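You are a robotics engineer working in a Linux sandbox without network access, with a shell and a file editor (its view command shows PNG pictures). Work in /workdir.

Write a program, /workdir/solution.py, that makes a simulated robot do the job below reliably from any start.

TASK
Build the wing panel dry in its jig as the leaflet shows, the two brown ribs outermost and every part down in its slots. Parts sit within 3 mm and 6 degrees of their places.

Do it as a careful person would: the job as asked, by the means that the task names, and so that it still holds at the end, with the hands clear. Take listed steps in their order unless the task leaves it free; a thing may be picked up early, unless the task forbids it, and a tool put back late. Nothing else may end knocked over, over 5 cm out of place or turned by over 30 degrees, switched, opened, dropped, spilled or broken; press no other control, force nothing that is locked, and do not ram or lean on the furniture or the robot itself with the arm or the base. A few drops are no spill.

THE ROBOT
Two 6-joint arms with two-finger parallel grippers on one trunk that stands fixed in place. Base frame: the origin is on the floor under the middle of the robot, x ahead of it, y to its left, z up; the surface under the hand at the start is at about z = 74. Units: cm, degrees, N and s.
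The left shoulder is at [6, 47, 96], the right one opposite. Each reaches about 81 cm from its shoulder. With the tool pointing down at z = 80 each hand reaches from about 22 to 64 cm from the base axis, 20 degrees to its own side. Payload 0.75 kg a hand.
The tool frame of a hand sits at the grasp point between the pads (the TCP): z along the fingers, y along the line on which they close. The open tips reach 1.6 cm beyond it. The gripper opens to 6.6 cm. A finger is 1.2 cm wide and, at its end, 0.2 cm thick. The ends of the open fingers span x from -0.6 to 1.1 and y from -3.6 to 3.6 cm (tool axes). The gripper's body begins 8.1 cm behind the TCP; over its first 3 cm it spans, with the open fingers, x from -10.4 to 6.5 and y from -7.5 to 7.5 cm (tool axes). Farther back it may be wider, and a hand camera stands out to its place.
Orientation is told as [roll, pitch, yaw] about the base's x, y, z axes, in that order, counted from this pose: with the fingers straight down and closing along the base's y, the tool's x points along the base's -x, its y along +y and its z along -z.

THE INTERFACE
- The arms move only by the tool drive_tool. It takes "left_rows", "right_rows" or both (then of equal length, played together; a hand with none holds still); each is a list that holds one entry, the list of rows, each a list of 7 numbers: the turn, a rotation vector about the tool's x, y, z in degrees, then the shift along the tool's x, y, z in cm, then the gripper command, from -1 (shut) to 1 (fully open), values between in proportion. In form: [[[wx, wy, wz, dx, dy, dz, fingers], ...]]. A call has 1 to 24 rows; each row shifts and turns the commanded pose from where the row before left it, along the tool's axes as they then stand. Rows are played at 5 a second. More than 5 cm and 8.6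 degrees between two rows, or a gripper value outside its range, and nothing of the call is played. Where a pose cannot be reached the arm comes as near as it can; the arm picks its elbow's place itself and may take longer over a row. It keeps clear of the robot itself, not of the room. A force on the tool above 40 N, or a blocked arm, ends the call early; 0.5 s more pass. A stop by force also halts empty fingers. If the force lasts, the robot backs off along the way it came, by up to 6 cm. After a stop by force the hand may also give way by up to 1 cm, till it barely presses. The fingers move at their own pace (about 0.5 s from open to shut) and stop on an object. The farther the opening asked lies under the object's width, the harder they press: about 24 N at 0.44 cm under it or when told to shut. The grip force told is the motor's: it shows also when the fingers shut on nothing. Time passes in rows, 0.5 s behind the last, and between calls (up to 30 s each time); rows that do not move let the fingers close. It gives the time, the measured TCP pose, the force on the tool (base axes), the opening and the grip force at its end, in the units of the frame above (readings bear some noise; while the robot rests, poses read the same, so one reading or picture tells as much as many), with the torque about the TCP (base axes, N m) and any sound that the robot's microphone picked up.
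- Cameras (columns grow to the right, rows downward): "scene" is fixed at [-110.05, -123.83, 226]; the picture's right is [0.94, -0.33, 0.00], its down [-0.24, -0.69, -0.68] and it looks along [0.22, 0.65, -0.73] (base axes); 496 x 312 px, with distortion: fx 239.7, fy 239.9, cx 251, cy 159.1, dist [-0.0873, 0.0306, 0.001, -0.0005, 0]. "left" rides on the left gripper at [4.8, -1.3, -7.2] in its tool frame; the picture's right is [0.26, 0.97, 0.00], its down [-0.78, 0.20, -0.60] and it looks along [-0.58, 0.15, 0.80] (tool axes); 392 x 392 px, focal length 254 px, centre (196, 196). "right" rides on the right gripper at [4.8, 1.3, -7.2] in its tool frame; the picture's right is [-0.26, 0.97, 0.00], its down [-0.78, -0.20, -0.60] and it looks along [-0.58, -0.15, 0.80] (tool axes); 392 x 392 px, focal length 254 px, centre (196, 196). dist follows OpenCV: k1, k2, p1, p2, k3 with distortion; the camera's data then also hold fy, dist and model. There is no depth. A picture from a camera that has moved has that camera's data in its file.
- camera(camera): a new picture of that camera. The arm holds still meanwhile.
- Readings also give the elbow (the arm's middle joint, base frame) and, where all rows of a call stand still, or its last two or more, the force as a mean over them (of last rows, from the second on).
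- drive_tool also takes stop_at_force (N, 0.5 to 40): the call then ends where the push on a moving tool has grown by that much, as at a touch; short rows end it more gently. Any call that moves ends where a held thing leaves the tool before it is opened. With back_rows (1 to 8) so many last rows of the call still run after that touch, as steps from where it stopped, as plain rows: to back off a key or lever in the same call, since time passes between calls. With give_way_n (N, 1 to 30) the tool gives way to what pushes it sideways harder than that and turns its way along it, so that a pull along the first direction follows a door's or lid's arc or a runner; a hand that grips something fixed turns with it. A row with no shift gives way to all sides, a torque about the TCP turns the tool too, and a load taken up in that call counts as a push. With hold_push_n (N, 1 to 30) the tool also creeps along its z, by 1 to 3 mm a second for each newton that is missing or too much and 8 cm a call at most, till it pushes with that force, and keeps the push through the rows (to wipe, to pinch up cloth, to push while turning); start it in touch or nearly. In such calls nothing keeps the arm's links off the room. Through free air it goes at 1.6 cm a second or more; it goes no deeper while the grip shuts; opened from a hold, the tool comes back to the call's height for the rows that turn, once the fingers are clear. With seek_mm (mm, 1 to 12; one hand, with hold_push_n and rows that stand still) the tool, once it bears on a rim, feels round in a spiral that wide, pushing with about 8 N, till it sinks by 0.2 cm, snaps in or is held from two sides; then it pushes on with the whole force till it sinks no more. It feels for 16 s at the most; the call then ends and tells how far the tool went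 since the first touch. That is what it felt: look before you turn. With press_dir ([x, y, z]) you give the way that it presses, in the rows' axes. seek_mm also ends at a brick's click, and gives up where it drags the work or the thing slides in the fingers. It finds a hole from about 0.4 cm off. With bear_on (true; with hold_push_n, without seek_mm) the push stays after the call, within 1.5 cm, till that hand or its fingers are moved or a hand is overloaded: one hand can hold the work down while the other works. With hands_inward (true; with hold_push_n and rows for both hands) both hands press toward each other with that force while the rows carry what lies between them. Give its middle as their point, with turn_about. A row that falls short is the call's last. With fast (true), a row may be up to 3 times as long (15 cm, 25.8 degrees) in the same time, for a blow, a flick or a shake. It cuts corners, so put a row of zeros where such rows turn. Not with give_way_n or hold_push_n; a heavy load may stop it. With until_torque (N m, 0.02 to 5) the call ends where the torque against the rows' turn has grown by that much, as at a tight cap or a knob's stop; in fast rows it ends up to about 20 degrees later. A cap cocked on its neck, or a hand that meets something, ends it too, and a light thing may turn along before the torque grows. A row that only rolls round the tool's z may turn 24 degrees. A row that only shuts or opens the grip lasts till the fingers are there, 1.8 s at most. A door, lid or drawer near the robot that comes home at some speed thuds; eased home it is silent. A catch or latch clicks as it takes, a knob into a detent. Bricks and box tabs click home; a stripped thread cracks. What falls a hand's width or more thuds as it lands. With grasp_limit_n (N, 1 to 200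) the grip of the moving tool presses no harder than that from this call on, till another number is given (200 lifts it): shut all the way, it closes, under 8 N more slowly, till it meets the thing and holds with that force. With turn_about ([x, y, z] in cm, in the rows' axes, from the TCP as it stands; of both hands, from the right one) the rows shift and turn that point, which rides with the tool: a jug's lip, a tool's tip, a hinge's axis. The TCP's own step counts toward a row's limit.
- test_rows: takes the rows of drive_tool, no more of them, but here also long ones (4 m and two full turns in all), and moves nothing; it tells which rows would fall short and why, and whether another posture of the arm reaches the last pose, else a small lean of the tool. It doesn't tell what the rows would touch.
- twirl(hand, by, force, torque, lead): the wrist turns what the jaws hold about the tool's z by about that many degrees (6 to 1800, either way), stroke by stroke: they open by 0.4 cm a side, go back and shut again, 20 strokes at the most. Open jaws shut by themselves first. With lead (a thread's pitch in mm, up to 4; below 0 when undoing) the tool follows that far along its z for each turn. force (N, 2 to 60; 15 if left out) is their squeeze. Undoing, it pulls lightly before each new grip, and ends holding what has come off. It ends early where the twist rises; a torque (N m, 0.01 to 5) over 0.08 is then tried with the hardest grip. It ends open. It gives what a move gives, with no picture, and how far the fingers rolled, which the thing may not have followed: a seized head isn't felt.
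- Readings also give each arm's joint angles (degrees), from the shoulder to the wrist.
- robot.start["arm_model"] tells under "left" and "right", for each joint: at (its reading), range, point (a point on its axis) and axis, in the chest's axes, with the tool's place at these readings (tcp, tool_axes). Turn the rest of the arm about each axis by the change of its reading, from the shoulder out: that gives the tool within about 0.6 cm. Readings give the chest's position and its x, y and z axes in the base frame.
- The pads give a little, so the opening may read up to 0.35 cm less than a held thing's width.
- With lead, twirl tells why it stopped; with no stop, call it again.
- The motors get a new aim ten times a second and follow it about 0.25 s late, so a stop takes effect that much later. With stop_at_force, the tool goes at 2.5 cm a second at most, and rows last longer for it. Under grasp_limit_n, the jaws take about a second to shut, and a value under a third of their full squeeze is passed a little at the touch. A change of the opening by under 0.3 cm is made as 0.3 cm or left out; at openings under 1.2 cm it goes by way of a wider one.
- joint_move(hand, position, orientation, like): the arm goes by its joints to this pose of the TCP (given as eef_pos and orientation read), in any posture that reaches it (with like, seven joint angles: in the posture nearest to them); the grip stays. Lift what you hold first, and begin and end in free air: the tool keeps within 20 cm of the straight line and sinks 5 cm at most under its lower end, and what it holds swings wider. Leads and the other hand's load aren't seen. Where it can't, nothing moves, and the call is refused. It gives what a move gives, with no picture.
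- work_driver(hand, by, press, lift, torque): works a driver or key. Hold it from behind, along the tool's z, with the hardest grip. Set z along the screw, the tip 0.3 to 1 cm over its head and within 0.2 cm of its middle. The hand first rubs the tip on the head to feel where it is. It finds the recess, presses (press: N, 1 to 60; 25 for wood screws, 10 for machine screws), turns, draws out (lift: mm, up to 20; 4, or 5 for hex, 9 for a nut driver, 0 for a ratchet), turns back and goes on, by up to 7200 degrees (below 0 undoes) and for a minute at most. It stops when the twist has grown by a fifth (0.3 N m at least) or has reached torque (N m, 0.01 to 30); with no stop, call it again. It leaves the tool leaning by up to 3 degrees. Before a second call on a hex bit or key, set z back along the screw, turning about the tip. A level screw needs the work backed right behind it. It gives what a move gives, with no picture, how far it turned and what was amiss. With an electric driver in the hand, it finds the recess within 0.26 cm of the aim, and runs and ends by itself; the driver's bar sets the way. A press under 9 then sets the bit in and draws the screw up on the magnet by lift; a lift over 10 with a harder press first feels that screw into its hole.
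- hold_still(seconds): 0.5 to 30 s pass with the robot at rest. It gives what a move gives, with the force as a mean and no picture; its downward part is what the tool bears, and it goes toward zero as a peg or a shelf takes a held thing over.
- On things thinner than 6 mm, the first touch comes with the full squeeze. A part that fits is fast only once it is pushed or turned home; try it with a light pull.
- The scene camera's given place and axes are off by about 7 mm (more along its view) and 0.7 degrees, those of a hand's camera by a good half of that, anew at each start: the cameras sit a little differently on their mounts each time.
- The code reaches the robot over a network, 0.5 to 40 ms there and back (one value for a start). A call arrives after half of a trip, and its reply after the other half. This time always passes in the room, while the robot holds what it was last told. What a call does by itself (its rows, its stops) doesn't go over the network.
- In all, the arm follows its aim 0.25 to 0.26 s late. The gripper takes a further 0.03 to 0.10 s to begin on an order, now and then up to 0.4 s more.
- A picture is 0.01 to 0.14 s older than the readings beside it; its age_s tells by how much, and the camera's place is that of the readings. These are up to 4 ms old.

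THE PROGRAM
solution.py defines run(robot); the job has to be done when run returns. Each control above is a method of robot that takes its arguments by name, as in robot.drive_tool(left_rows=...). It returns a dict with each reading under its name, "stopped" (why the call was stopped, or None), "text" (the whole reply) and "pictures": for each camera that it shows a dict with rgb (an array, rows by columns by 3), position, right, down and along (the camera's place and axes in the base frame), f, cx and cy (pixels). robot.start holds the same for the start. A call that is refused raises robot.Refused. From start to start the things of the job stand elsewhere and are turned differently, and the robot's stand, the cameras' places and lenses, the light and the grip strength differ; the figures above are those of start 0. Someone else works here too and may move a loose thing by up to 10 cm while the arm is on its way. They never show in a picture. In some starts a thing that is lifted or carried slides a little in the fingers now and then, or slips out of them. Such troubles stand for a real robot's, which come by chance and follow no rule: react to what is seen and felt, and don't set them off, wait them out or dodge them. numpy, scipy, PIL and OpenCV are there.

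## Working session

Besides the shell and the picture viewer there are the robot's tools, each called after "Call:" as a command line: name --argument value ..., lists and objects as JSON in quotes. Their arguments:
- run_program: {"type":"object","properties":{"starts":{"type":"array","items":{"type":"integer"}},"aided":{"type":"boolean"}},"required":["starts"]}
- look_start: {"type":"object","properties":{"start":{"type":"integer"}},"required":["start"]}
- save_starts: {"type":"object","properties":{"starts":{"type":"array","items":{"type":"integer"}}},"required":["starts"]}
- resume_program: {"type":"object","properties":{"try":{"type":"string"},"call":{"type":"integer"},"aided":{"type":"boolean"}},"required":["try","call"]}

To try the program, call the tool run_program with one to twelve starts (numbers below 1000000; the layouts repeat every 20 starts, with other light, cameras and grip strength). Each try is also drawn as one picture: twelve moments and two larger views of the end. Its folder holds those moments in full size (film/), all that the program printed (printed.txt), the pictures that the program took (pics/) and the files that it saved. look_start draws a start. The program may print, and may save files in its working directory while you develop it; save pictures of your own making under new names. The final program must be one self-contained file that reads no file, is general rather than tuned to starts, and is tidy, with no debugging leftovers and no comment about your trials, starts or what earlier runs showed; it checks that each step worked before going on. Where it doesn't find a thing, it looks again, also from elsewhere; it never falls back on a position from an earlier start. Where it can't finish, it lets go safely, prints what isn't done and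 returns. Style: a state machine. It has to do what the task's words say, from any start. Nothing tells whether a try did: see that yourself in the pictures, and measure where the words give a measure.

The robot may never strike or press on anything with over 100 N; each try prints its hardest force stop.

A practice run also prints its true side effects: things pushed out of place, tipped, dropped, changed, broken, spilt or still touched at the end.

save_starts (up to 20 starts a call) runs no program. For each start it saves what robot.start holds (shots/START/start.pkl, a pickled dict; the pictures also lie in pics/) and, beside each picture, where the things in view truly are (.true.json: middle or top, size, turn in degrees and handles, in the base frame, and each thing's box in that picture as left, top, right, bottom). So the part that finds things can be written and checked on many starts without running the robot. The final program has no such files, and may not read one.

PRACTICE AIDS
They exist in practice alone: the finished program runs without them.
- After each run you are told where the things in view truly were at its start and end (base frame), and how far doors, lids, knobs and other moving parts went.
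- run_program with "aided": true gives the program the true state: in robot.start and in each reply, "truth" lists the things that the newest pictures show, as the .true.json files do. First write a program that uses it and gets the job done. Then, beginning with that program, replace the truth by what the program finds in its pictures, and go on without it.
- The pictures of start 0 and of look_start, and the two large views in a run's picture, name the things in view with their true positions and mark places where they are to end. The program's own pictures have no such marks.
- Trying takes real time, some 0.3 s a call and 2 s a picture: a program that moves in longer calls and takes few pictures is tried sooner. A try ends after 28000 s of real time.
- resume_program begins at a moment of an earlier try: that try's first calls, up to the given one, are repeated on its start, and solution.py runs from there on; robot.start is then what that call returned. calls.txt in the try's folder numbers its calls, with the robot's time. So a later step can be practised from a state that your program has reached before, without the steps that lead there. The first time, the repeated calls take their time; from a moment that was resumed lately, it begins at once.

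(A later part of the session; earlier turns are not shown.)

Call:
run_program --starts '[136,137,138,139,140,141,142,143,144,145,146,147]' --aided false

```text
start 136: the program ran to its end; ended at 1220 s after 644 calls; force stops 0; side effects: none; picture: runs/027_start136/film.png
truly, at the start (base frame, cm): main spar middle [34.5, 5.3, 76.0], turned -82.0 degrees; rear spar middle [30.5, 4.7, 75.5], turned -82.0 degrees; end rib middle [56.2, 34.4, 76.1], turned -84.0 degrees; foam core rib middle [55.5, 41.4, 76.1], turned -84.0 degrees; foam core rib middle [55.9, 37.9, 76.1], turned -84.0 degrees; foam core rib middle [56.6, 30.9, 76.1], turned -84.0 degrees; foam core rib middle [56.9, 27.5, 76.1], turned -84.0 degrees; foam core rib middle [57.6, 20.5, 76.1], turned -84.0 degrees; end rib middle [57.3, 24.0, 76.1], turned -84.0 degrees; servo mount middle [32.1, 38.4, 75.5], turned -83.0 degrees; servo mount middle [41.8, 31.1, 75.5], turned -117.0 degrees; carbon tube middle [43.2, -26.2, 75.9], turned 8.0 degrees; spruce stringer middle [43.8, -30.1, 75.8], turned 8.0 degrees; leading edge strip middle [44.5, -34.8, 76.5], turned 8.0 degrees; trailing edge strip middle [58.3, -52.9, 74.6], turned 178.0 degrees; spar holder middle [32.5, 5.0, 74.8], turned -82.0 degrees
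truly, at the end (base frame, cm): main spar middle [47.2, -3.5, 77.6], turned -90.0 degrees; rear spar middle [54.7, -3.5, 77.1], turned -90.0 degrees; end rib middle [50.1, 11.5, 77.7], turned -91.0 degrees; foam core rib middle [50.2, -13.5, 77.7], turned -90.0 degrees; foam core rib middle [50.2, -8.5, 77.7], turned -90.0 degrees; foam core rib middle [50.1, 6.5, 77.7], turned -90.0 degrees; foam core rib middle [50.2, -3.5, 77.7], turned -90.0 degrees; foam core rib middle [50.2, 1.5, 77.7], turned -90.0 degrees; end rib middle [50.2, -18.5, 77.7], turned -90.0 degrees; servo mount middle [51.0, -10.9, 77.7], turned -90.0 degrees; servo mount middle [51.0, 3.9, 77.7], turned -90.0 degrees; carbon tube middle [45.1, -3.4, 78.4], turned -90.0 degrees; spruce stringer middle [52.6, -3.4, 78.2], turned -90.0 degrees; leading edge strip middle [42.6, -3.6, 77.3], turned -90.0 degrees; trailing edge strip middle [58.8, -3.5, 76.8], turned -90.0 degrees; blue mailer left inner wall middle [41.7, -63.1, 74.1], turned to 0.0 degrees (shut 90.0, open 0.0)
truly, parts that move: blue mailer left inner wall turns from 90 (shut) to 0 (open) degrees: 0 at the start, 0 to 0 on the way, 0 at the end
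The wing panel is built.

start 137: the program ran to its end; ended at 1705 s after 870 calls; force stops 0; side effects: none; picture: runs/027_start137/film.png
truly, at the start (base frame, cm): main spar middle [38.2, -5.7, 76.0], turned -85.0 degrees; rear spar middle [34.3, -6.0, 75.5], turned -85.0 degrees; end rib middle [60.6, 29.8, 76.1], turned -84.0 degrees; foam core rib middle [59.8, 36.8, 76.1], turned -84.0 degrees; foam core rib middle [60.2, 33.3, 76.1], turned -84.0 degrees; foam core rib middle [61.0, 26.3, 76.1], turned -84.0 degrees; foam core rib middle [61.4, 22.8, 76.1], turned -84.0 degrees; foam core rib middle [62.1, 15.9, 76.1], turned -84.0 degrees; end rib middle [61.7, 19.4, 76.1], turned -84.0 degrees; servo mount middle [39.2, 20.7, 75.5], turned -35.0 degrees; servo mount middle [41.0, 31.6, 75.5], turned -168.0 degrees; carbon tube middle [51.4, -34.2, 75.9], turned 5.0 degrees; spruce stringer middle [51.8, -38.2, 75.8], turned 5.0 degrees; leading edge strip middle [51.7, -56.2, 75.1], turned -1.0 degrees; trailing edge strip middle [52.8, -49.1, 76.0], turned 5.0 degrees; spar holder middle [36.2, -5.8, 74.8], turned -85.0 degrees
truly, at the end (base frame, cm): main spar middle [52.2, -8.5, 77.6], turned -90.0 degrees; rear spar middle [59.7, -8.5, 77.1], turned -90.0 degrees; end rib middle [55.3, 6.6, 77.7], turned -90.0 degrees; foam core rib middle [55.2, -18.4, 77.7], turned -90.0 degrees; foam core rib middle [55.2, -13.4, 77.7], turned -90.0 degrees; foam core rib middle [55.3, -8.4, 77.7], turned -90.0 degrees; foam core rib middle [55.3, 1.6, 77.7], turned -90.0 degrees; foam core rib middle [55.3, -3.4, 77.7], turned -90.0 degrees; end rib middle [55.2, -23.4, 77.7], turned -90.0 degrees; servo mount middle [56.0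, -1.0, 77.7], turned -90.0 degrees; servo mount middle [56.0, -15.9, 77.7], turned -90.0 degrees; carbon tube middle [50.1, -8.2, 78.4], turned -90.0 degrees; spruce stringer middle [57.7, -8.5, 78.2], turned 90.0 degrees; leading edge strip middle [47.5, -8.6, 77.3], turned -90.0 degrees; trailing edge strip middle [63.9, -8.6, 76.8], turned -90.0 degrees; blue mailer left inner wall middle [46.7, -68.1, 74.1], turned to 0.0 degrees (shut 90.0, open 0.0)
truly, parts that move: blue mailer left inner wall turns from 90 (shut) to 0 (open) degrees: 0 at the start, 0 to 0 on the way, 0 at the end; blue mailer left front ear turns from 90 (shut) to 0 (open) degrees: -0 at the start, -0 to -0 on the way, -0 at the end; blue mailer left outer wall turns from 90 (shut) to 0 (open) degrees: -0 at the start, -0 to -0 on the way, -0 at the end; blue mailer left back ear turns from 90 (shut) to 0 (open) degrees: 0 at the start, 0 to 0 on the way, 0 at the end; blue mailer front wall turns from 90 (shut) to 0 (open) degrees: 0 at the start, 0 to 0 on the way, 0 at the end; blue mailer left lid wing turns from 90 (shut) to 0 (open) degrees: 0 at the start, 0 to 0 on the way, 0 at the end; blue mailer left wall top turns from 90 (shut) to 0 (open) degrees: 0 at the start, 0 to 0 on the way, 0 at the end
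The wing panel is built.

start 138: the program ran to its end; ended at 1567 s after 787 calls; force stops 0; side effects: none; picture: runs/027_start138/film.png
truly, at the start (base frame, cm): main spar middle [35.8, 2.8, 76.0], turned -96.0 degrees; rear spar middle [31.8, 3.2, 75.5], turned -96.0 degrees; end rib middle [56.1, 34.0, 76.1], turned -87.0 degrees; foam core rib middle [55.7, 41.0, 76.1], turned -87.0 degrees; foam core rib middle [55.9, 37.5, 76.1], turned -87.0 degrees; foam core rib middle [56.3, 30.5, 76.1], turned -87.0 degrees; foam core rib middle [56.5, 27.0, 76.1], turned -87.0 degrees; foam core rib middle [56.9, 20.0, 76.1], turned -87.0 degrees; end rib middle [56.7, 23.5, 76.1], turned -87.0 degrees; servo mount middle [32.8, 40.4, 75.5], turned -127.0 degrees; servo mount middle [44.3, 32.7, 75.5], turned 176.0 degrees; carbon tube middle [50.0, -27.1, 75.9], turned 9.0 degrees; spruce stringer middle [50.6, -31.1, 75.8], turned 9.0 degrees; leading edge strip middle [51.3, -35.8, 76.5], turned 9.0 degrees; trailing edge strip middle [56.8, -44.8, 75.4], turned 169.0 degrees; spar holder middle [33.8, 3.0, 74.8], turned -96.0 degrees
truly, at the end (base frame, cm): main spar middle [47.2, -3.5, 77.6], turned -90.0 degrees; rear spar middle [54.7, -3.4, 77.1], turned -90.0 degrees; end rib middle [50.2, 11.5, 77.7], turned -90.0 degrees; foam core rib middle [50.2, -13.5, 77.7], turned -90.0 degrees; foam core rib middle [50.2, -8.5, 77.7], turned -90.0 degrees; foam core rib middle [50.2, -3.5, 77.7], turned -90.0 degrees; foam core rib middle [50.2, 6.6, 77.7], turned -90.0 degrees; foam core rib middle [50.2, 1.5, 77.7], turned -90.0 degrees; end rib middle [50.2, -18.4, 77.7], turned -90.0 degrees; servo mount middle [51.0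, -11.1, 77.7], turned -90.0 degrees; servo mount middle [51.0, 4.1, 77.7], turned -90.0 degrees; carbon tube middle [45.1, -3.5, 78.4], turned 90.0 degrees; spruce stringer middle [52.7, -3.5, 78.2], turned 90.0 degrees; leading edge strip middle [42.6, -3.4, 77.3], turned -90.0 degrees; trailing edge strip middle [58.8, -3.4, 76.8], turned -90.0 degrees; blue mailer left inner wall middle [41.7, -63.1, 74.1], turned to 0.0 degrees (shut 90.0, open 0.0)
truly, parts that move: blue mailer left inner wall turns from 90 (shut) to 0 (open) degrees: 0 at the start, 0 to 0 on the way, 0 at the end; blue mailer left front ear turns from 90 (shut) to 0 (open) degrees: -0 at the start, -0 to -0 on the way, -0 at the end; blue mailer left outer wall turns from 90 (shut) to 0 (open) degrees: -0 at the start, -0 to -0 on the way, -0 at the end; blue mailer left back ear turns from 90 (shut) to 0 (open) degrees: 0 at the start, 0 to 0 on the way, 0 at the end; blue mailer front wall turns from 90 (shut) to 0 (open) degrees: 0 at the start, 0 to 0 on the way, 0 at the end; blue mailer left lid wing turns from 90 (shut) to 0 (open) degrees: 0 at the start, 0 to 0 on the way, 0 at the end; blue mailer left wall top turns from 90 (shut) to 0 (open) degrees: 0 at the start, 0 to 0 on the way, 0 at the end; blue mailer lid turns from 90 (shut) to 0 (open) degrees: -0 at the start, -0 to -0 on the way, -0 at the end
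The wing panel is built.

start 139: the program ran to its end; ended at 1455 s after 741 calls; force stops 0; side effects: none; picture: runs/027_start139/film.png
truly, at the start (base frame, cm): main spar middle [38.2, -6.1, 76.0], turned -94.0 degrees; rear spar middle [34.2, -5.8, 75.5], turned -94.0 degrees; end rib middle [60.9, 29.4, 76.1], turned -79.0 degrees; foam core rib middle [59.6, 36.3, 76.1], turned -79.0 degrees; foam core rib middle [60.3, 32.8, 76.1], turned -79.0 degrees; foam core rib middle [61.6, 26.0, 76.1], turned -79.0 degrees; foam core rib middle [62.3, 22.5, 76.1], turned -79.0 degrees; foam core rib middle [63.6, 15.6, 76.1], turned -79.0 degrees; end rib middle [62.9, 19.1, 76.1], turned -79.0 degrees; servo mount middle [45.3, 22.1, 75.5], turned 118.0 degrees; servo mount middle [46.2, 32.4, 75.5], turned 107.0 degrees; carbon tube middle [53.6, -31.5, 75.9], turned -4.0 degrees; spruce stringer middle [53.3, -35.5, 75.8], turned -4.0 degrees; leading edge strip middle [53.0, -40.2, 76.5], turned -4.0 degrees; trailing edge strip middle [51.7, -54.2, 75.5], turned 25.0 degrees; spar holder middle [36.2, -6.0, 74.8], turned -94.0 degrees
truly, at the end (base frame, cm): main spar middle [52.2, -8.5, 77.6], turned -90.0 degrees; rear spar middle [59.7, -8.5, 77.1], turned -90.0 degrees; end rib middle [55.2, 6.5, 77.7], turned -90.0 degrees; foam core rib middle [55.2, -13.5, 77.7], turned -90.0 degrees; foam core rib middle [55.2, -18.5, 77.7], turned -90.0 degrees; foam core rib middle [55.2, -8.5, 77.7], turned -90.0 degrees; foam core rib middle [55.2, 1.6, 77.7], turned -90.0 degrees; foam core rib middle [55.2, -3.5, 77.7], turned -90.0 degrees; end rib middle [55.2, -23.5, 77.7], turned -90.0 degrees; servo mount middle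 [56.0, -15.9, 77.7], turned -90.0 degrees; servo mount middle [56.0, -0.9, 77.7], turned -90.0 degrees; carbon tube middle [50.1, -8.5, 78.4], turned 90.0 degrees; spruce stringer middle [57.7, -8.5, 78.2], turned 90.0 degrees; leading edge strip middle [47.6, -8.6, 77.3], turned -90.0 degrees; trailing edge strip middle [63.8, -8.5, 76.8], turned -90.0 degrees; blue mailer left inner wall middle [46.7, -68.1, 74.1], turned to 0.0 degrees (shut 90.0, open 0.0)
truly, parts that move: blue mailer left inner wall turns from 90 (shut) to 0 (open) degrees: 0 at the start, 0 to 0 on the way, 0 at the end
The wing panel is built.

start 140: the program ran to its end; ended at 1805 s after 917 calls; force stops 0; side effects: none; picture: runs/027_start140/film.png
truly, at the start (base frame, cm): main spar middle [39.4, 1.3, 76.0], turned -98.0 degrees; rear spar middle [35.4, 1.9, 75.5], turned -98.0 degrees; end rib middle [63.7, 40.8, 76.1], turned -96.0 degrees; foam core rib middle [64.5, 47.7, 76.1], turned -96.0 degrees; foam core rib middle [64.1, 44.2, 76.1], turned -96.0 degrees; foam core rib middle [63.3, 37.3, 76.1], turned -96.0 degrees; foam core rib middle [62.9, 33.8, 76.1], turned -96.0 degrees; foam core rib middle [62.2, 26.8, 76.1], turned -96.0 degrees; end rib middle [62.6, 30.3, 76.1], turned -96.0 degrees; servo mount middle [43.4, 47.3, 75.5], turned -30.0 degrees; servo mount middle [39.5, 25.4, 75.5], turned -12.0 degrees; carbon tube middle [45.3, -25.9, 75.9], turned 6.0 degrees; spruce stringer middle [45.7, -29.9, 75.8], turned 6.0 degrees; leading edge strip middle [46.2, -34.6, 76.5], turned 6.0 degrees; trailing edge strip middle [63.8, -46.3, 74.6], turned 6.0 degrees; spar holder middle [37.4, 1.6, 74.8], turned -98.0 degrees
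truly, at the end (base frame, cm): main spar middle [52.2, 1.5, 77.6], turned -90.0 degrees; rear spar middle [59.7, 1.5, 77.1], turned -90.0 degrees; end rib middle [55.3, 16.5, 77.7], turned -90.0 degrees; foam core rib middle [55.3, -3.5, 77.7], turned -90.0 degrees; foam core rib middle [55.3, 11.5, 77.7], turned -90.0 degrees; foam core rib middle [55.3, -8.5, 77.7], turned -90.0 degrees; foam core rib middle [55.3, 1.5, 77.7], turned -90.0 degrees; foam core rib middle [55.3, 6.5, 77.7], turned -90.0 degrees; end rib middle [55.2, -13.5, 77.7], turned -90.0 degrees; servo mount middle [56.0, -6.0, 77.7], turned -90.0 degrees; servo mount middle [56.0, 9.0, 77.7], turned -91.0 degrees; carbon tube middle [50.2, 1.5, 78.4], turned 90.0 degrees; spruce stringer middle [57.8, 1.6, 78.2], turned 90.0 degrees; leading edge strip middle [47.6, 1.6, 77.3], turned -90.0 degrees; trailing edge strip middle [63.8, 1.5, 76.8], turned -90.0 degrees; blue mailer left front ear middle [38.0, -66.0, 74.1], turned to -0.0 degrees (shut 90.0, open 0.0)
truly, parts that move: blue mailer left front ear turns from 90 (shut) to 0 (open) degrees: -0 at the start, -0 to -0 on the way, -0 at the end; blue mailer left inner wall turns from 90 (shut) to 0 (open) degrees: 0 at the start, 0 to 0 on the way, 0 at the end; blue mailer left outer wall turns from 90 (shut) to 0 (open) degrees: -0 at the start, -0 to -0 on the way, -0 at the end; blue mailer left back ear turns from 90 (shut) to 0 (open) degrees: 0 at the start, 0 to 0 on the way, 0 at the end; blue mailer left lid wing turns from 90 (shut) to 0 (open) degrees: 0 at the start, 0 to 0 on the way, 0 at the end; blue mailer front wall turns from 90 (shut) to 0 (open) degrees: 0 at the start, 0 to 0 on the way, 0 at the end; blue mailer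 lid turns from 90 (shut) to 0 (open) degrees: -0 at the start, -0 to -0 on the way, -0 at the end; blue mailer left wall top turns from 90 (shut) to 0 (open) degrees: 0 at the start, 0 to 0 on the way, 0 at the end
The wing panel is built.

start 141: the program ran to its end; ended at 1454 s after 753 calls; force stops 0; side effects: none; picture: runs/027_start141/film.png
truly, at the start (base frame, cm): main spar middle [34.0, -18.0, 76.0], turned -87.0 degrees; rear spar middle [30.0, -18.3, 75.5], turned -87.0 degrees; end rib middle [55.4, 19.1, 76.1], turned -97.0 degrees; foam core rib middle [56.2, 26.1, 76.1], turned -97.0 degrees; foam core rib middle [55.8, 22.6, 76.1], turned -97.0 degrees; foam core rib middle [55.0, 15.7, 76.1], turned -97.0 degrees; foam core rib middle [54.5, 12.2, 76.1], turned -97.0 degrees; foam core rib middle [53.7, 5.2, 76.1], turned -97.0 degrees; end rib middle [54.1, 8.7, 76.1], turned -97.0 degrees; servo mount middle [32.7, 22.1, 75.5], turned -77.0 degrees; servo mount middle [34.6, 7.6, 75.5], turned 170.0 degrees; carbon tube middle [41.7, -43.5, 75.9], turned 6.0 degrees; spruce stringer middle [42.1, -47.5, 75.8], turned 6.0 degrees; leading edge strip middle [47.2, -66.6, 75.1], turned -176.0 degrees; trailing edge strip middle [43.2, -58.4, 76.0], turned 6.0 degrees; rib holder middle [55.0, 15.7, 74.7], turned -97.0 degrees
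truly, at the end (base frame, cm): main spar middle [47.2, -18.5, 77.6], turned 90.0 degrees; rear spar middle [54.7, -18.5, 77.1], turned 90.0 degrees; end rib middle [50.3, -33.5, 77.7], turned -90.0 degrees; foam core rib middle [50.3, -23.5, 77.7], turned -90.0 degrees; foam core rib middle [50.3, -28.5, 77.7], turned -90.0 degrees; foam core rib middle [50.2, -13.5, 77.7], turned -90.0 degrees; foam core rib middle [50.3, -18.5, 77.7], turned -90.0 degrees; foam core rib middle [50.2, -8.5, 77.7], turned -90.0 degrees; end rib middle [50.2, -3.5, 77.7], turned -90.0 degrees; servo mount middle [51.0, -11.0, 77.7], turned -90.0 degrees; servo mount middle [51.0, -26.0, 77.7], turned -90.0 degrees; carbon tube middle [45.2, -18.7, 78.4], turned 90.0 degrees; spruce stringer middle [52.8, -18.6, 78.2], turned -90.0 degrees; leading edge strip middle [42.6, -18.5, 77.3], turned -90.0 degrees; trailing edge strip middle [58.9, -18.5, 76.8], turned -90.0 degrees; strip holder middle [42.5, -51.7, 75.0], turned -84.0 degrees
truly, parts that move: blue mailer left inner wall turns from 90 (shut) to 0 (open) degrees: 0 at the start, 0 to 0 on the way, 0 at the end; blue mailer left front ear turns from 90 (shut) to 0 (open) degrees: -0 at the start, -0 to -0 on the way, -0 at the end
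The wing panel is built.

start 142: the program ran to its end; ended at 1463 s after 760 calls; force stops 0; side effects: none; picture: runs/027_start142/film.png
truly, at the start (base frame, cm): main spar middle [34.7, 4.9, 76.0], turned -87.0 degrees; rear spar middle [30.7, 4.7, 75.5], turned -87.0 degrees; end rib middle [50.0, 32.7, 76.1], turned -87.0 degrees; foam core rib middle [49.6, 39.7, 76.1], turned -87.0 degrees; foam core rib middle [49.8, 36.2, 76.1], turned -87.0 degrees; foam core rib middle [50.2, 29.2, 76.1], turned -87.0 degrees; foam core rib middle [50.4, 25.7, 76.1], turned -87.0 degrees; foam core rib middle [50.8, 18.7, 76.1], turned -87.0 degrees; end rib middle [50.6, 22.2, 76.1], turned -87.0 degrees; servo mount middle [33.8, 32.5, 75.5], turned -20.0 degrees; servo mount middle [36.3, 42.0, 75.5], turned -17.0 degrees; carbon tube middle [48.4, -27.3, 75.9], turned 2.0 degrees; spruce stringer middle [48.6, -31.2, 75.8], turned 2.0 degrees; leading edge strip middle [48.7, -36.0, 76.5], turned 2.0 degrees; trailing edge strip middle [56.1, -49.3, 74.6], turned -1.0 degrees; rib holder middle [50.2, 29.2, 74.7], turned -87.0 degrees
truly, at the end (base frame, cm): main spar middle [47.2, -3.5, 77.6], turned -90.0 degrees; rear spar middle [54.7, -3.5, 77.1], turned -90.0 degrees; end rib middle [50.2, -18.5, 77.7], turned -90.0 degrees; foam core rib middle [50.2, -13.5, 77.7], turned -90.0 degrees; foam core rib middle [50.2, -8.4, 77.7], turned -90.0 degrees; foam core rib middle [50.2, -3.4, 77.7], turned -90.0 degrees; foam core rib middle [50.2, 6.5, 77.7], turned -90.0 degrees; foam core rib middle [50.2, 1.5, 77.7], turned -90.0 degrees; end rib middle [50.2, 11.5, 77.7], turned -90.0 degrees; servo mount middle [51.0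, 4.1, 77.7], turned -90.0 degrees; servo mount middle [51.0, -10.9, 77.7], turned -90.0 degrees; carbon tube middle [45.1, -3.5, 78.4], turned -90.0 degrees; spruce stringer middle [52.7, -3.5, 78.2], turned -90.0 degrees; leading edge strip middle [42.6, -3.4, 77.3], turned -90.0 degrees; trailing edge strip middle [58.8, -3.4, 76.8], turned -90.0 degrees; blue mailer left inner wall middle [41.7, -63.1, 74.1], turned to 0.0 degrees (shut 90.0, open 0.0)
truly, parts that move: blue mailer left inner wall turns from 90 (shut) to 0 (open) degrees: 0 at the start, 0 to 0 on the way, 0 at the end; blue mailer left front ear turns from 90 (shut) to 0 (open) degrees: -0 at the start, -0 to -0 on the way, -0 at the end; blue mailer left outer wall turns from 90 (shut) to 0 (open) degrees: -0 at the start, -0 to -0 on the way, -0 at the end; blue mailer left back ear turns from 90 (shut) to 0 (open) degrees: 0 at the start, 0 to 0 on the way, 0 at the end; blue mailer left wall top turns from 90 (shut) to 0 (open) degrees: 0 at the start, 0 to 0 on the way, 0 at the end; blue mailer left lid wing turns from 90 (shut) to 0 (open) degrees: 0 at the start, 0 to 0 on the way, 0 at the end; blue mailer front wall turns from 90 (shut) to 0 (open) degrees: 0 at the start, 0 to 0 on the way, 0 at the end
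The wing panel is built.

start 143: the program ran to its end; ended at 1728 s after 847 calls; force stops 0; side effects: none; picture: runs/027_start143/film.png
truly, at the start (base frame, cm): main spar middle [42.8, -9.7, 76.0], turned -88.0 degrees; rear spar middle [38.8, -9.9, 75.5], turned -88.0 degrees; servo mount middle [40.9, 16.7, 75.5], turned 92.0 degrees; carbon tube middle [53.0, -38.5, 75.9], turned -8.0 degrees; spruce stringer middle [52.5, -42.5, 75.8], turned -8.0 degrees; leading edge strip middle [51.9, -47.2, 76.5], turned -8.0 degrees; trailing edge strip middle [56.0, -57.9, 75.8], turned -156.0 degrees; spar holder middle [40.8, -9.8, 74.8], turned -88.0 degrees
truly, at the end (base frame, cm): main spar middle [52.2, -13.5, 77.6], turned -90.0 degrees; rear spar middle [59.7, -13.5, 77.1], turned -90.0 degrees; end rib middle [55.2, -28.5, 77.7], turned -90.0 degrees; foam core rib middle [55.2, -23.5, 77.7], turned -90.0 degrees; foam core rib middle [55.3, -18.5, 77.7], turned -90.0 degrees; foam core rib middle [55.3, -13.5, 77.7], turned -90.0 degrees; foam core rib middle [55.2, -8.5, 77.7], turned -90.0 degrees; foam core rib middle [55.2, -3.5, 77.7], turned -90.0 degrees; end rib middle [55.3, 1.5, 77.7], turned -90.0 degrees; servo mount middle [56.1, -6.0, 77.7], turned -90.0 degrees; servo mount middle [55.9, -20.9, 77.7], turned -90.0 degrees; carbon tube middle [50.1, -13.4, 78.4], turned 90.0 degrees; spruce stringer middle [57.8, -13.5, 78.2], turned -90.0 degrees; leading edge strip middle [47.6, -13.4, 77.3], turned -90.0 degrees; trailing edge strip middle [63.8, -13.5, 76.8], turned -90.0 degrees; strip holder middle [51.9, -46.7, 75.0], turned -98.0 degrees
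truly, parts that move: blue mailer left inner wall turns from 90 (shut) to 0 (open) degrees: 0 at the start, 0 to 0 on the way, 0 at the end; blue mailer left front ear turns from 90 (shut) to 0 (open) degrees: -0 at the start, -0 to -0 on the way, -0 at the end; blue mailer left outer wall turns from 90 (shut) to 0 (open) degrees: -0 at the start, -0 to -0 on the way, -0 at the end; blue mailer left back ear turns from 90 (shut) to 0 (open) degrees: 0 at the start, 0 to 0 on the way, 0 at the end; blue mailer left lid wing turns from 90 (shut) to 0 (open) degrees: 0 at the start, 0 to 0 on the way, 0 at the end; blue mailer left wall top turns from 90 (shut) to 0 (open) degrees: 0 at the start, 0 to 0 on the way, 0 at the end
The wing panel is built.

start 144: the program ran to its end; ended at 1468 s after 769 calls; force stops 0; side effects: none; picture: runs/027_start144/film.png
truly, at the start (base frame, cm): main spar middle [36.1, -7.8, 76.0], turned -85.0 degrees; rear spar middle [32.1, -8.1, 75.5], turned -85.0 degrees; end rib middle [55.1, 34.3, 76.1], turned -90.0 degrees; foam core rib middle [55.1, 41.3, 76.1], turned -90.0 degrees; foam core rib middle [55.1, 37.8, 76.1], turned -90.0 degrees; foam core rib middle [55.1, 30.8, 76.1], turned -90.0 degrees; foam core rib middle [55.1, 27.3, 76.1], turned -90.0 degrees; foam core rib middle [55.2, 20.3, 76.1], turned -90.0 degrees; end rib middle [55.2, 23.8, 76.1], turned -90.0 degrees; servo mount middle [33.6, 40.3, 75.5], turned 38.0 degrees; servo mount middle [37.8, 26.7, 75.5], turned -103.0 degrees; carbon tube middle [43.1, -29.6, 75.9], turned 1.0 degrees; spruce stringer middle [43.2, -33.6, 75.8], turned 1.0 degrees; leading edge strip middle [43.2, -38.3, 76.5], turned 1.0 degrees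; trailing edge strip middle [52.0, -44.6, 76.0], turned -179.0 degrees; spar holder middle [34.1, -8.0, 74.8], turned -85.0 degrees
truly, at the end (base frame, cm): main spar middle [47.2, -3.5, 77.6], turned -90.0 degrees; rear spar middle [54.7, -3.4, 77.1], turned -90.0 degrees; end rib middle [50.2, 11.6, 77.7], turned -90.0 degrees; foam core rib middle [50.2, -13.4, 77.7], turned -90.0 degrees; foam core rib middle [50.2, -8.4, 77.7], turned -89.0 degrees; foam core rib middle [50.2, -3.4, 77.7], turned -90.0 degrees; foam core rib middle [50.2, 6.6, 77.7], turned -89.0 degrees; foam core rib middle [50.2, 1.5, 77.7], turned -90.0 degrees; end rib middle [50.2, -18.4, 77.7], turned -90.0 degrees; servo mount middle [51.0, 4.0, 77.7], turned -90.0 degrees; servo mount middle [51.0, -10.9, 77.7], turned -90.0 degrees; carbon tube middle [45.1, -3.3, 78.4], turned -90.0 degrees; spruce stringer middle [52.7, -3.5, 78.2], turned -90.0 degrees; leading edge strip middle [42.5, -3.4, 77.3], turned -90.0 degrees; trailing edge strip middle [58.8, -3.4, 76.8], turned -90.0 degrees; blue mailer left inner wall middle [41.7, -63.1, 74.1], turned to 0.0 degrees (shut 90.0, open 0.0)
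truly, parts that move: blue mailer left inner wall turns from 90 (shut) to 0 (open) degrees: 0 at the start, 0 to 0 on the way, 0 at the end; blue mailer left outer wall turns from 90 (shut) to 0 (open) degrees: -0 at the start, -0 to -0 on the way, -0 at the end
The wing panel is built.

start 145: the program ran to its end; ended at 1338 s after 708 calls; force stops 0; side effects: none; picture: runs/027_start145/film.png
truly, at the start (base frame, cm): main spar middle [35.0, -7.9, 76.0], turned -87.0 degrees; rear spar middle [31.0, -8.1, 75.5], turned -87.0 degrees; end rib middle [54.0, 33.0, 76.1], turned -98.0 degrees; foam core rib middle [55.0, 39.9, 76.1], turned -98.0 degrees; foam core rib middle [54.5, 36.4, 76.1], turned -98.0 degrees; foam core rib middle [53.5, 29.5, 76.1], turned -98.0 degrees; foam core rib middle [53.0, 26.1, 76.1], turned -98.0 degrees; foam core rib middle [52.0, 19.1, 76.1], turned -98.0 degrees; end rib middle [52.5, 22.6, 76.1], turned -98.0 degrees; servo mount middle [33.5, 27.0, 75.5], turned 80.0 degrees; servo mount middle [40.2, 37.5, 75.5], turned -90.0 degrees; carbon tube middle [42.3, -30.1, 75.9], turned 1.0 degrees; spruce stringer middle [42.4, -34.1, 75.8], turned 1.0 degrees; leading edge strip middle [42.5, -38.8, 76.5], turned 1.0 degrees; trailing edge strip middle [51.6, -48.3, 76.0], turned -153.0 degrees; spar holder middle [33.0, -8.0, 74.8], turned -87.0 degrees
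truly, at the end (base frame, cm): main spar middle [47.2, -3.5, 77.6], turned -90.0 degrees; rear spar middle [54.7, -3.5, 77.1], turned -90.0 degrees; end rib middle [50.3, 11.6, 77.7], turned -90.0 degrees; foam core rib middle [50.2, -8.4, 77.7], turned -90.0 degrees; foam core rib middle [50.2, -3.4, 77.7], turned -90.0 degrees; foam core rib middle [50.2, -13.5, 77.7], turned -90.0 degrees; foam core rib middle [50.2, 1.6, 77.7], turned -90.0 degrees; foam core rib middle [50.3, 6.6, 77.7], turned -90.0 degrees; end rib middle [50.2, -18.5, 77.7], turned -90.0 degrees; servo mount middle [51.0, 4.0, 77.7], turned -90.0 degrees; servo mount middle [51.0, -11.0, 77.7], turned -90.0 degrees; carbon tube middle [45.2, -3.3, 78.4], turned -90.0 degrees; spruce stringer middle [52.7, -3.5, 78.2], turned -90.0 degrees; leading edge strip middle [42.6, -3.6, 77.3], turned -90.0 degrees; trailing edge strip middle [58.9, -3.5, 76.8], turned -90.0 degrees; blue mailer left inner wall middle [41.7, -63.1, 74.1], turned to 0.0 degrees (shut 90.0, open 0.0)
truly, parts that move: blue mailer left inner wall turns from 90 (shut) to 0 (open) degrees: 0 at the start, 0 to 0 on the way, 0 at the end; blue mailer left front ear turns from 90 (shut) to 0 (open) degrees: -0 at the start, -0 to -0 on the way, -0 at the end; blue mailer left outer wall turns from 90 (shut) to 0 (open) degrees: -0 at the start, -0 to -0 on the way, -0 at the end; blue mailer left wall top turns from 90 (shut) to 0 (open) degrees: 0 at the start, 0 to 0 on the way, 0 at the end; blue mailer left back ear turns from 90 (shut) to 0 (open) degrees: 0 at the start, 0 to 0 on the way, 0 at the end; blue mailer left lid wing turns from 90 (shut) to 0 (open) degrees: 0 at the start, 0 to 0 on the way, 0 at the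 end; blue mailer back wall turns from 90 (shut) to 0 (open) degrees: -0 at the start, -0 to -0 on the way, -0 at the end; blue mailer front wall turns from 90 (shut) to 0 (open) degrees: 0 at the start, 0 to 0 on the way, 0 at the end
The wing panel is built.

start 146: the program ran to its end; ended at 1732 s after 828 calls; force stops 0; side effects: none; picture: runs/027_start146/film.png
truly, at the start (base frame, cm): main spar middle [38.3, -15.7, 76.0], turned -90.0 degrees; rear spar middle [29.5, -17.7, 74.9], turned 89.0 degrees; end rib middle [57.3, 17.9, 76.1], turned -88.0 degrees; foam core rib middle [57.0, 24.9, 76.1], turned -88.0 degrees; foam core rib middle [57.2, 21.4, 76.1], turned -88.0 degrees; foam core rib middle [57.4, 14.4, 76.1], turned -88.0 degrees; foam core rib middle [57.6, 10.9, 76.1], turned -88.0 degrees; foam core rib middle [57.9, 3.9, 76.1], turned -88.0 degrees; end rib middle [57.7, 7.4, 76.1], turned -88.0 degrees; servo mount middle [35.8, 11.3, 75.5], turned -159.0 degrees; servo mount middle [42.5, 23.6, 75.5], turned -140.0 degrees; carbon tube middle [41.2, -42.3, 75.9], turned 11.0 degrees; spruce stringer middle [42.0, -46.2, 75.8], turned 11.0 degrees; leading edge strip middle [42.9, -50.8, 76.5], turned 11.0 degrees; trailing edge strip middle [63.5, -62.6, 74.6], turned -173.0 degrees; spar holder middle [36.3, -15.7, 74.8], turned -90.0 degrees
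truly, at the end (base frame, cm): main spar middle [47.2, -18.4, 77.6], turned -90.0 degrees; rear spar middle [54.7, -18.4, 77.1], turned -90.0 degrees; end rib middle [50.2, -3.5, 77.7], turned -90.0 degrees; foam core rib middle [50.2, -28.5, 77.7], turned -90.0 degrees; foam core rib middle [50.2, -23.5, 77.7], turned -90.0 degrees; foam core rib middle [50.2, -18.4, 77.7], turned -90.0 degrees; foam core rib middle [50.2, -13.4, 77.7], turned -90.0 degrees; foam core rib middle [50.2, -8.4, 77.7], turned -90.0 degrees; end rib middle [50.2, -33.4, 77.7], turned -90.0 degrees; servo mount middle [51.0, -11.0, 77.7], turned -90.0 degrees; servo mount middle [51.0, -25.9, 77.7], turned -90.0 degrees; carbon tube middle [45.1, -18.4, 78.4], turned -90.0 degrees; spruce stringer middle [52.7, -18.4, 78.2], turned -90.0 degrees; leading edge strip middle [42.6, -18.5, 77.3], turned -90.0 degrees; trailing edge strip middle [58.9, -18.5, 76.8], turned -90.0 degrees; strip holder middle [42.8, -50.3, 75.0], turned -79.0 degrees
truly, parts that move: blue mailer left inner wall turns from 90 (shut) to 0 (open) degrees: 0 at the start, 0 to 0 on the way, 0 at the end
The wing panel is built.

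start 147: the program ran to its end; ended at 1308 s after 692 calls; force stops 0; side effects: none; picture: runs/027_start147/film.png
truly, at the start (base frame, cm): main spar middle [33.2, -8.0, 76.0], turned -90.0 degrees; rear spar middle [29.2, -8.0, 75.5], turned -90.0 degrees; end rib middle [54.6, 36.9, 76.1], turned -86.0 degrees; foam core rib middle [54.1, 43.9, 76.1], turned -86.0 degrees; foam core rib middle [54.3, 40.4, 76.1], turned -86.0 degrees; foam core rib middle [54.9, 33.4, 76.1], turned -86.0 degrees; foam core rib middle [55.1, 29.9, 76.1], turned -86.0 degrees; foam core rib middle [55.7, 22.9, 76.1], turned -86.0 degrees; end rib middle [55.4, 26.4, 76.1], turned -86.0 degrees; servo mount middle [32.3, 15.7, 75.5], turned -84.0 degrees; servo mount middle [40.7, 32.7, 75.5], turned 119.0 degrees; carbon tube middle [46.7, -28.8, 75.9], turned 0.0 degrees; spruce stringer middle [46.7, -32.8, 75.8], turned 0.0 degrees; leading edge strip middle [45.5, -50.1, 75.1], turned 179.0 degrees; trailing edge strip middle [46.7, -43.8, 76.0], turned 0.0 degrees; spar holder middle [31.2, -8.0, 74.8], turned -90.0 degrees
truly, at the end (base frame, cm): main spar middle [47.2, -3.5, 77.6], turned -90.0 degrees; rear spar middle [54.7, -3.5, 77.1], turned -90.0 degrees; end rib middle [50.2, 11.5, 77.7], turned -90.0 degrees; foam core rib middle [50.2, -3.5, 77.7], turned -90.0 degrees; foam core rib middle [50.2, -13.5, 77.7], turned -91.0 degrees; foam core rib middle [50.2, -8.4, 77.7], turned -90.0 degrees; foam core rib middle [50.2, 6.5, 77.7], turned -90.0 degrees; foam core rib middle [50.2, 1.5, 77.7], turned -90.0 degrees; end rib middle [50.2, -18.5, 77.7], turned -91.0 degrees; servo mount middle [51.0, -11.0, 77.7], turned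 -90.0 degrees; servo mount middle [51.0, 4.0, 77.7], turned -90.0 degrees; carbon tube middle [45.1, -3.3, 78.4], turned -90.0 degrees; spruce stringer middle [52.7, -3.4, 78.2], turned 90.0 degrees; leading edge strip middle [42.5, -3.5, 77.3], turned -90.0 degrees; trailing edge strip middle [58.9, -3.5, 76.8], turned -90.0 degrees; blue mailer left inner wall middle [41.7, -63.1, 74.1], turned to 0.0 degrees (shut 90.0, open 0.0)
truly, parts that move: blue mailer left inner wall turns from 90 (shut) to 0 (open) degrees: 0 at the start, 0 to 0 on the way, 0 at the end; blue mailer left wall top turns from 90 (shut) to 0 (open) degrees: 0 at the start, 0 to 0 on the way, 0 at the end; blue mailer left front ear turns from 90 (shut) to 0 (open) degrees: -0 at the start, -0 to -0 on the way, -0 at the end; blue mailer left outer wall turns from 90 (shut) to 0 (open) degrees: -0 at the start, -0 to -0 on the way, -0 at the end
The wing panel is built.
```

```bash
cd /workdir; cat dev/t_len.py; echo ------; cat dev/t_tube.py | head -40; echo -----; sed -n 296,350p src/30_vision.py
```

```text
import re,glob,pickle,numpy as np
for d in sorted(glob.glob('/workdir/runs/018_*')):
    L=open(d+'/notes.txt').read().split('\n'); S=pickle.load(open(d+'/snaps.pkl','rb')); kind=None
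    for i,l in enumerate(L):
        m=re.match(r'\[\d+\] approach (.*) (left|right) cost \S+ lean (\d+) at \[(.*?)\]',l)
        if m: kind,hand,lean,at=m.groups()
        if '] release' in l and kind in('stringer','carbon tube') and 'SEAT' in ' '.join(L[i:i+5]):
            n=int(l[1:l.index(']')]); s=[s for s in S if s['n']==n and s['state']=='release'][0]; sg=np.sign(s['target'][1,1])
            miss=[np.array(re.search(r'miss \[(.*?)\]',x).group(1).split(),float) for x in L[i-2:i]]
            e=np.array(re.search(r'\[(.*?)\]',L[i+2]).group(1).split(),float)
            print(d[-2:],f'{kind:12s}{hand:6s}lean {lean:>2s} at {at.split()[1]:>5s} miss before {miss[0][1]:5.2f} last {miss[1][1]:5.2f} z {miss[1][2]:5.2f}  seen y {e[1]*sg:5.2f}  rest {e[1]*sg-miss[1][1]:5.2f}')
------
from lib import *
ims=[]
for st,n in (('check',107),('scrutinise',118)):
    b,P,th,s=moment(17,32,st,n)
    th=[t for t in b.things if t.kind=='carbon tube'][0]; seat=b.calibration.jig()@STEPS[5].seats[0]; th.pose=seat
    for p in P:
        b.register(p); bk=b.backdrops([p],th)[0]
        r=fit(th.shape,seat,spread(0.15,0.15,0.15,1,1,0.7),[bk]); print(st,p.n,r.score,r.count,twist_between(seat,r.pose))
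        ims.append(cv2.resize(dots(bk,th.shape,seat,s=2),(520,520),interpolation=cv2.INTER_AREA))
while len(ims)%3: ims.append(0*ims[0])
cv2.imwrite('tmp/a.png',np.vstack([np.hstack(ims[i:i+3]) for i in range(0,len(ims),3)]))
-----

def face_support(shape, pose, backdrop, along):
    """For places along a strip and beyond its ends: how well the picture there matches the
    strip's own faces next to the nearer end, in pixels for each cm."""
    toward = apply(inverse(pose), backdrop.camera[:3, 3]) * [1, 0, 1]
    shares = np.maximum(shape.areas * (shape.normals @ toward), 0)
    middles = np.array([shape.vertices[face].mean(0) for face in shape.faces]) * [1, 0, 1]
    points = apply(pose, middles[:, None] + along[:, None] * [0, 1, 0])
    pixels, free = in_sight(backdrop, points)
    free &= sample(np.float32(backdrop.hidden), pixels) == 0
    seen, unexplained = (sample(image, pixels) for image in true_tones(backdrop))
    gains = np.zeros(free.shape)
    for k in np.flatnonzero(shares):
        for half in (free[k] & (along < 0), free[k] & (along > 0)):
            sure = half & (np.abs(np.abs(along) - shape.high[1] + 4) < 4)
            if sure.sum() > 10:
                unlike = misfit(seen[k, half] - np.median(seen[k, sure], 0))
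                gains[k, half] = np.minimum(unexplained[k, half], 0.15) - unlike
    scale = np.minimum(FOCAL / norm(points - backdrop.camera[:3, 3]), 15)
    return shares @ (gains * scale) / (shares.sum() + 1e-9)


def find_ends(shape, match, backdrops, reach=10.0, step=0.1):
    """Moves the match of a strip along its length, to where its sides and faces stop and its
    ends show."""
    half, slides = shape.high[1], np.arange(-reach, reach, step)
    along, edges, support = edge_support(shape, match.pose, backdrops, 1 + reach / half)
    within = np.abs(along) < half
    usual = (np.bincount(edges, support * within) / (np.bincount(edges, within) + 1))[edges]
    places = np.arange(-half - reach, half + reach, step) + step / 2
    faces = sum(face_support(shape, match.pose, backdrop, places) for backdrop in backdrops)
    lengthwise = (0.6 * (np.abs(along - slides[:, None]) < half) @ (usual * (support - usual / 2))
                  + 2.5 * step * (np.abs(places - slides[:, None]) < half) @ faces
                  - 0.5 * np.abs(slides) - 0.5 * (np.abs(slides) > 0.25))

    def worth(k):
        along, _, support = edge_support(shape, match.pose @ shift(y=slides[k]), backdrops)
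        return lengthwise[k] + (support - 0.3)[np.abs(along) > half - 0.005].sum()

    slide = slides[max(np.argsort(-lengthwise)[:25], key=worth)]
    doubt = match.covariance + spread(0, 0.2, 0, 0, 0, 0)
    return fit(shape, match.pose @ shift(y=slide), doubt, backdrops)


def surface_spots(shape, lying, count=120):
    """Points spread over the faces that show from above, with their normals and colours."""
    normals = shape.normals @ lying[:3, :3].T
    levels = np.round(np.clip(normals[:, 2], 0, 1) * 2) / 2
    colours = shape.colours * shade(levels)[:, None]
    paint = np.unique(colours, axis=0, return_inverse=True)[1]
    areas = shape.areas * (normals[:, 2] > -0.3)
    chance = areas * (1 + 2 * levels) / (np.bincount(paint, areas)[paint] + 1) ** 0.5
    drawn = np.searchsorted(np.cumsum(chance) / chance.sum(), (np.arange(count) + 0.5) / count)
    spots = [(point, face) for face, number in zip(*np.unique(drawn, return_counts=True))
             for point in shape.scatter(face, number)]
```

View /workdir/runs/027_start137/film.png

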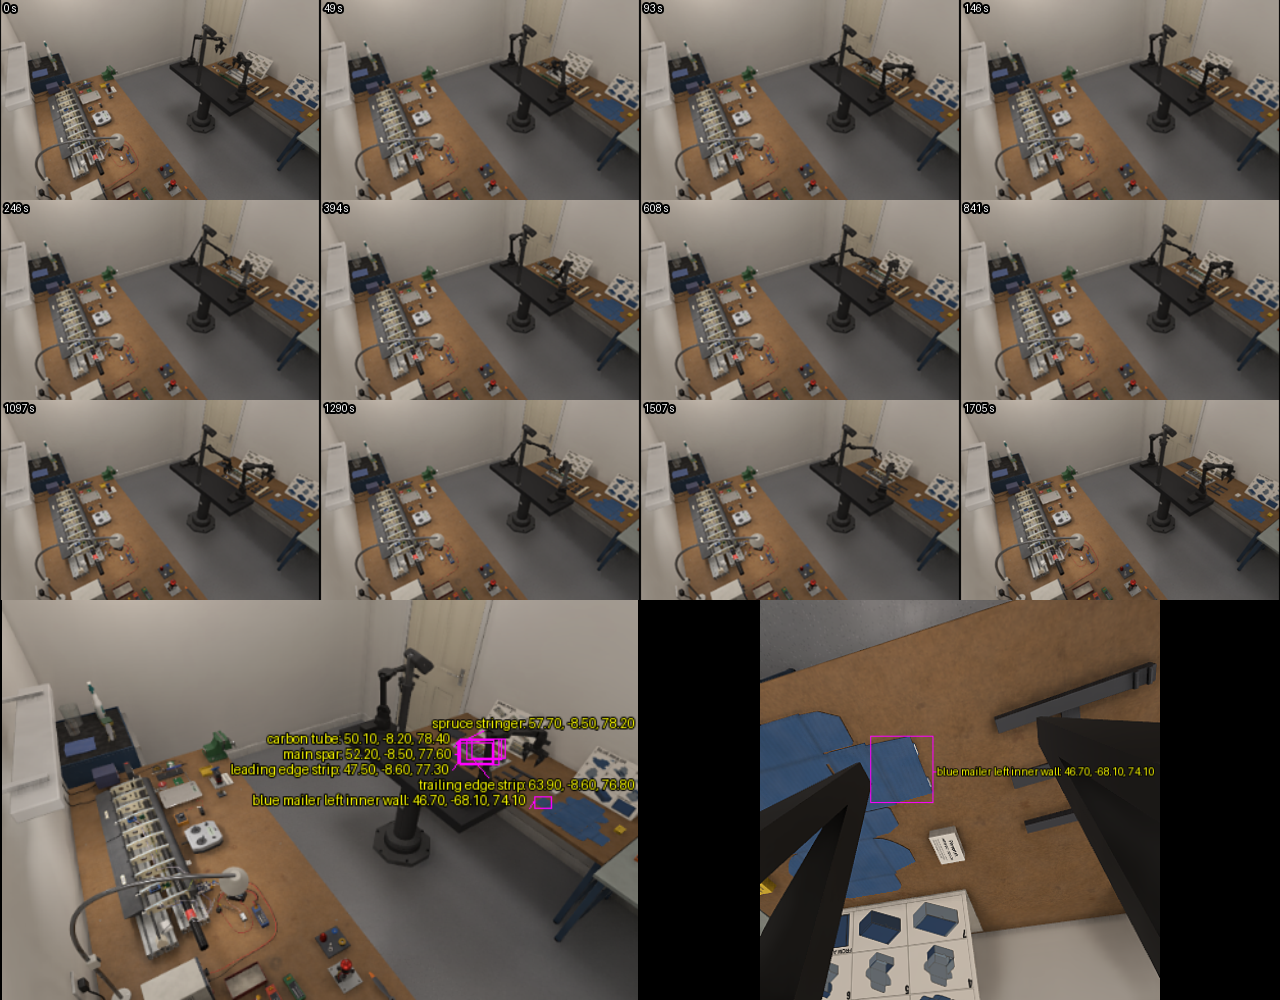

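Call:
save_starts --starts '[136,137,138,139,140,141,142,143,144,145,146,147]'

```text
shots/136: start.pkl, pics/000_scene.true.json, pics/000_right.true.json, pics/000_left.true.json
shots/137: start.pkl, pics/000_scene.true.json, pics/000_right.true.json, pics/000_left.true.json
shots/138: start.pkl, pics/000_scene.true.json, pics/000_right.true.json, pics/000_left.true.json
shots/139: start.pkl, pics/000_scene.true.json, pics/000_right.true.json, pics/000_left.true.json
shots/140: start.pkl, pics/000_scene.true.json, pics/000_right.true.json, pics/000_left.true.json
shots/141: start.pkl, pics/000_scene.true.json, pics/000_right.true.json, pics/000_left.true.json
shots/142: start.pkl, pics/000_scene.true.json, pics/000_right.true.json, pics/000_left.true.json
shots/143: start.pkl, pics/000_scene.true.json, pics/000_right.true.json, pics/000_left.true.json
shots/144: start.pkl, pics/000_scene.true.json, pics/000_right.true.json, pics/000_left.true.json
shots/145: start.pkl, pics/000_scene.true.json, pics/000_right.true.json, pics/000_left.true.json
shots/146: start.pkl, pics/000_scene.true.json, pics/000_right.true.json, pics/000_left.true.json
shots/147: start.pkl, pics/000_scene.true.json, pics/000_right.true.json, pics/000_left.true.json
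```

```bash
cd /workdir && cat dev/par; tail -18 runs/027_start137/calls.txt; ls runs/027_start137/pics | sort -n | tail -12
```

```text
#!/bin/sh
# dev/par script [starts...]: two processes
s=$1; shift; cd /workdir
[ $# -eq 0 ] && set -- 0 1 2 3 4 5 6 7 8 9 10 11 12 13 14 15 16 17 18 19
a=""; b=""; i=0; for k in "$@"; do if [ $((i%2)) -eq 0 ]; then a="$a $k"; else b="$b $k"; fi; i=$((i+1)); done
export OMP_NUM_THREADS=1 OPENBLAS_NUM_THREADS=1
python3 -u $s $a > tmp/o1 2>&1 & python3 -u $s $b > tmp/o2 2>&1; wait; cat tmp/o1 tmp/o2 | sed 's/array//g; s/np.float64//g; s/np.int64//g'
853 1641.5 s camera
854 1641.6 s camera
855 1648.4 s drive_tool
856 1653.1 s drive_tool
857 1658.7 s drive_tool
858 1661.0 s drive_tool
859 1661.0 s camera
860 1663.4 s drive_tool
861 1663.4 s camera
862 1669.0 s drive_tool
863 1670.3 s drive_tool
864 1675.8 s drive_tool
865 1677.6 s drive_tool
866 1677.6 s camera
867 1680.4 s drive_tool
868 1680.4 s camera
869 1702.6 s drive_tool
870 1704.7 s drive_tool
909_right.json
909_right.png
910_left.json
910_left.png
915_right.json
915_right.png
917_right.json
917_right.png
923_left.json
923_left.png
925_left.json
925_left.png
```

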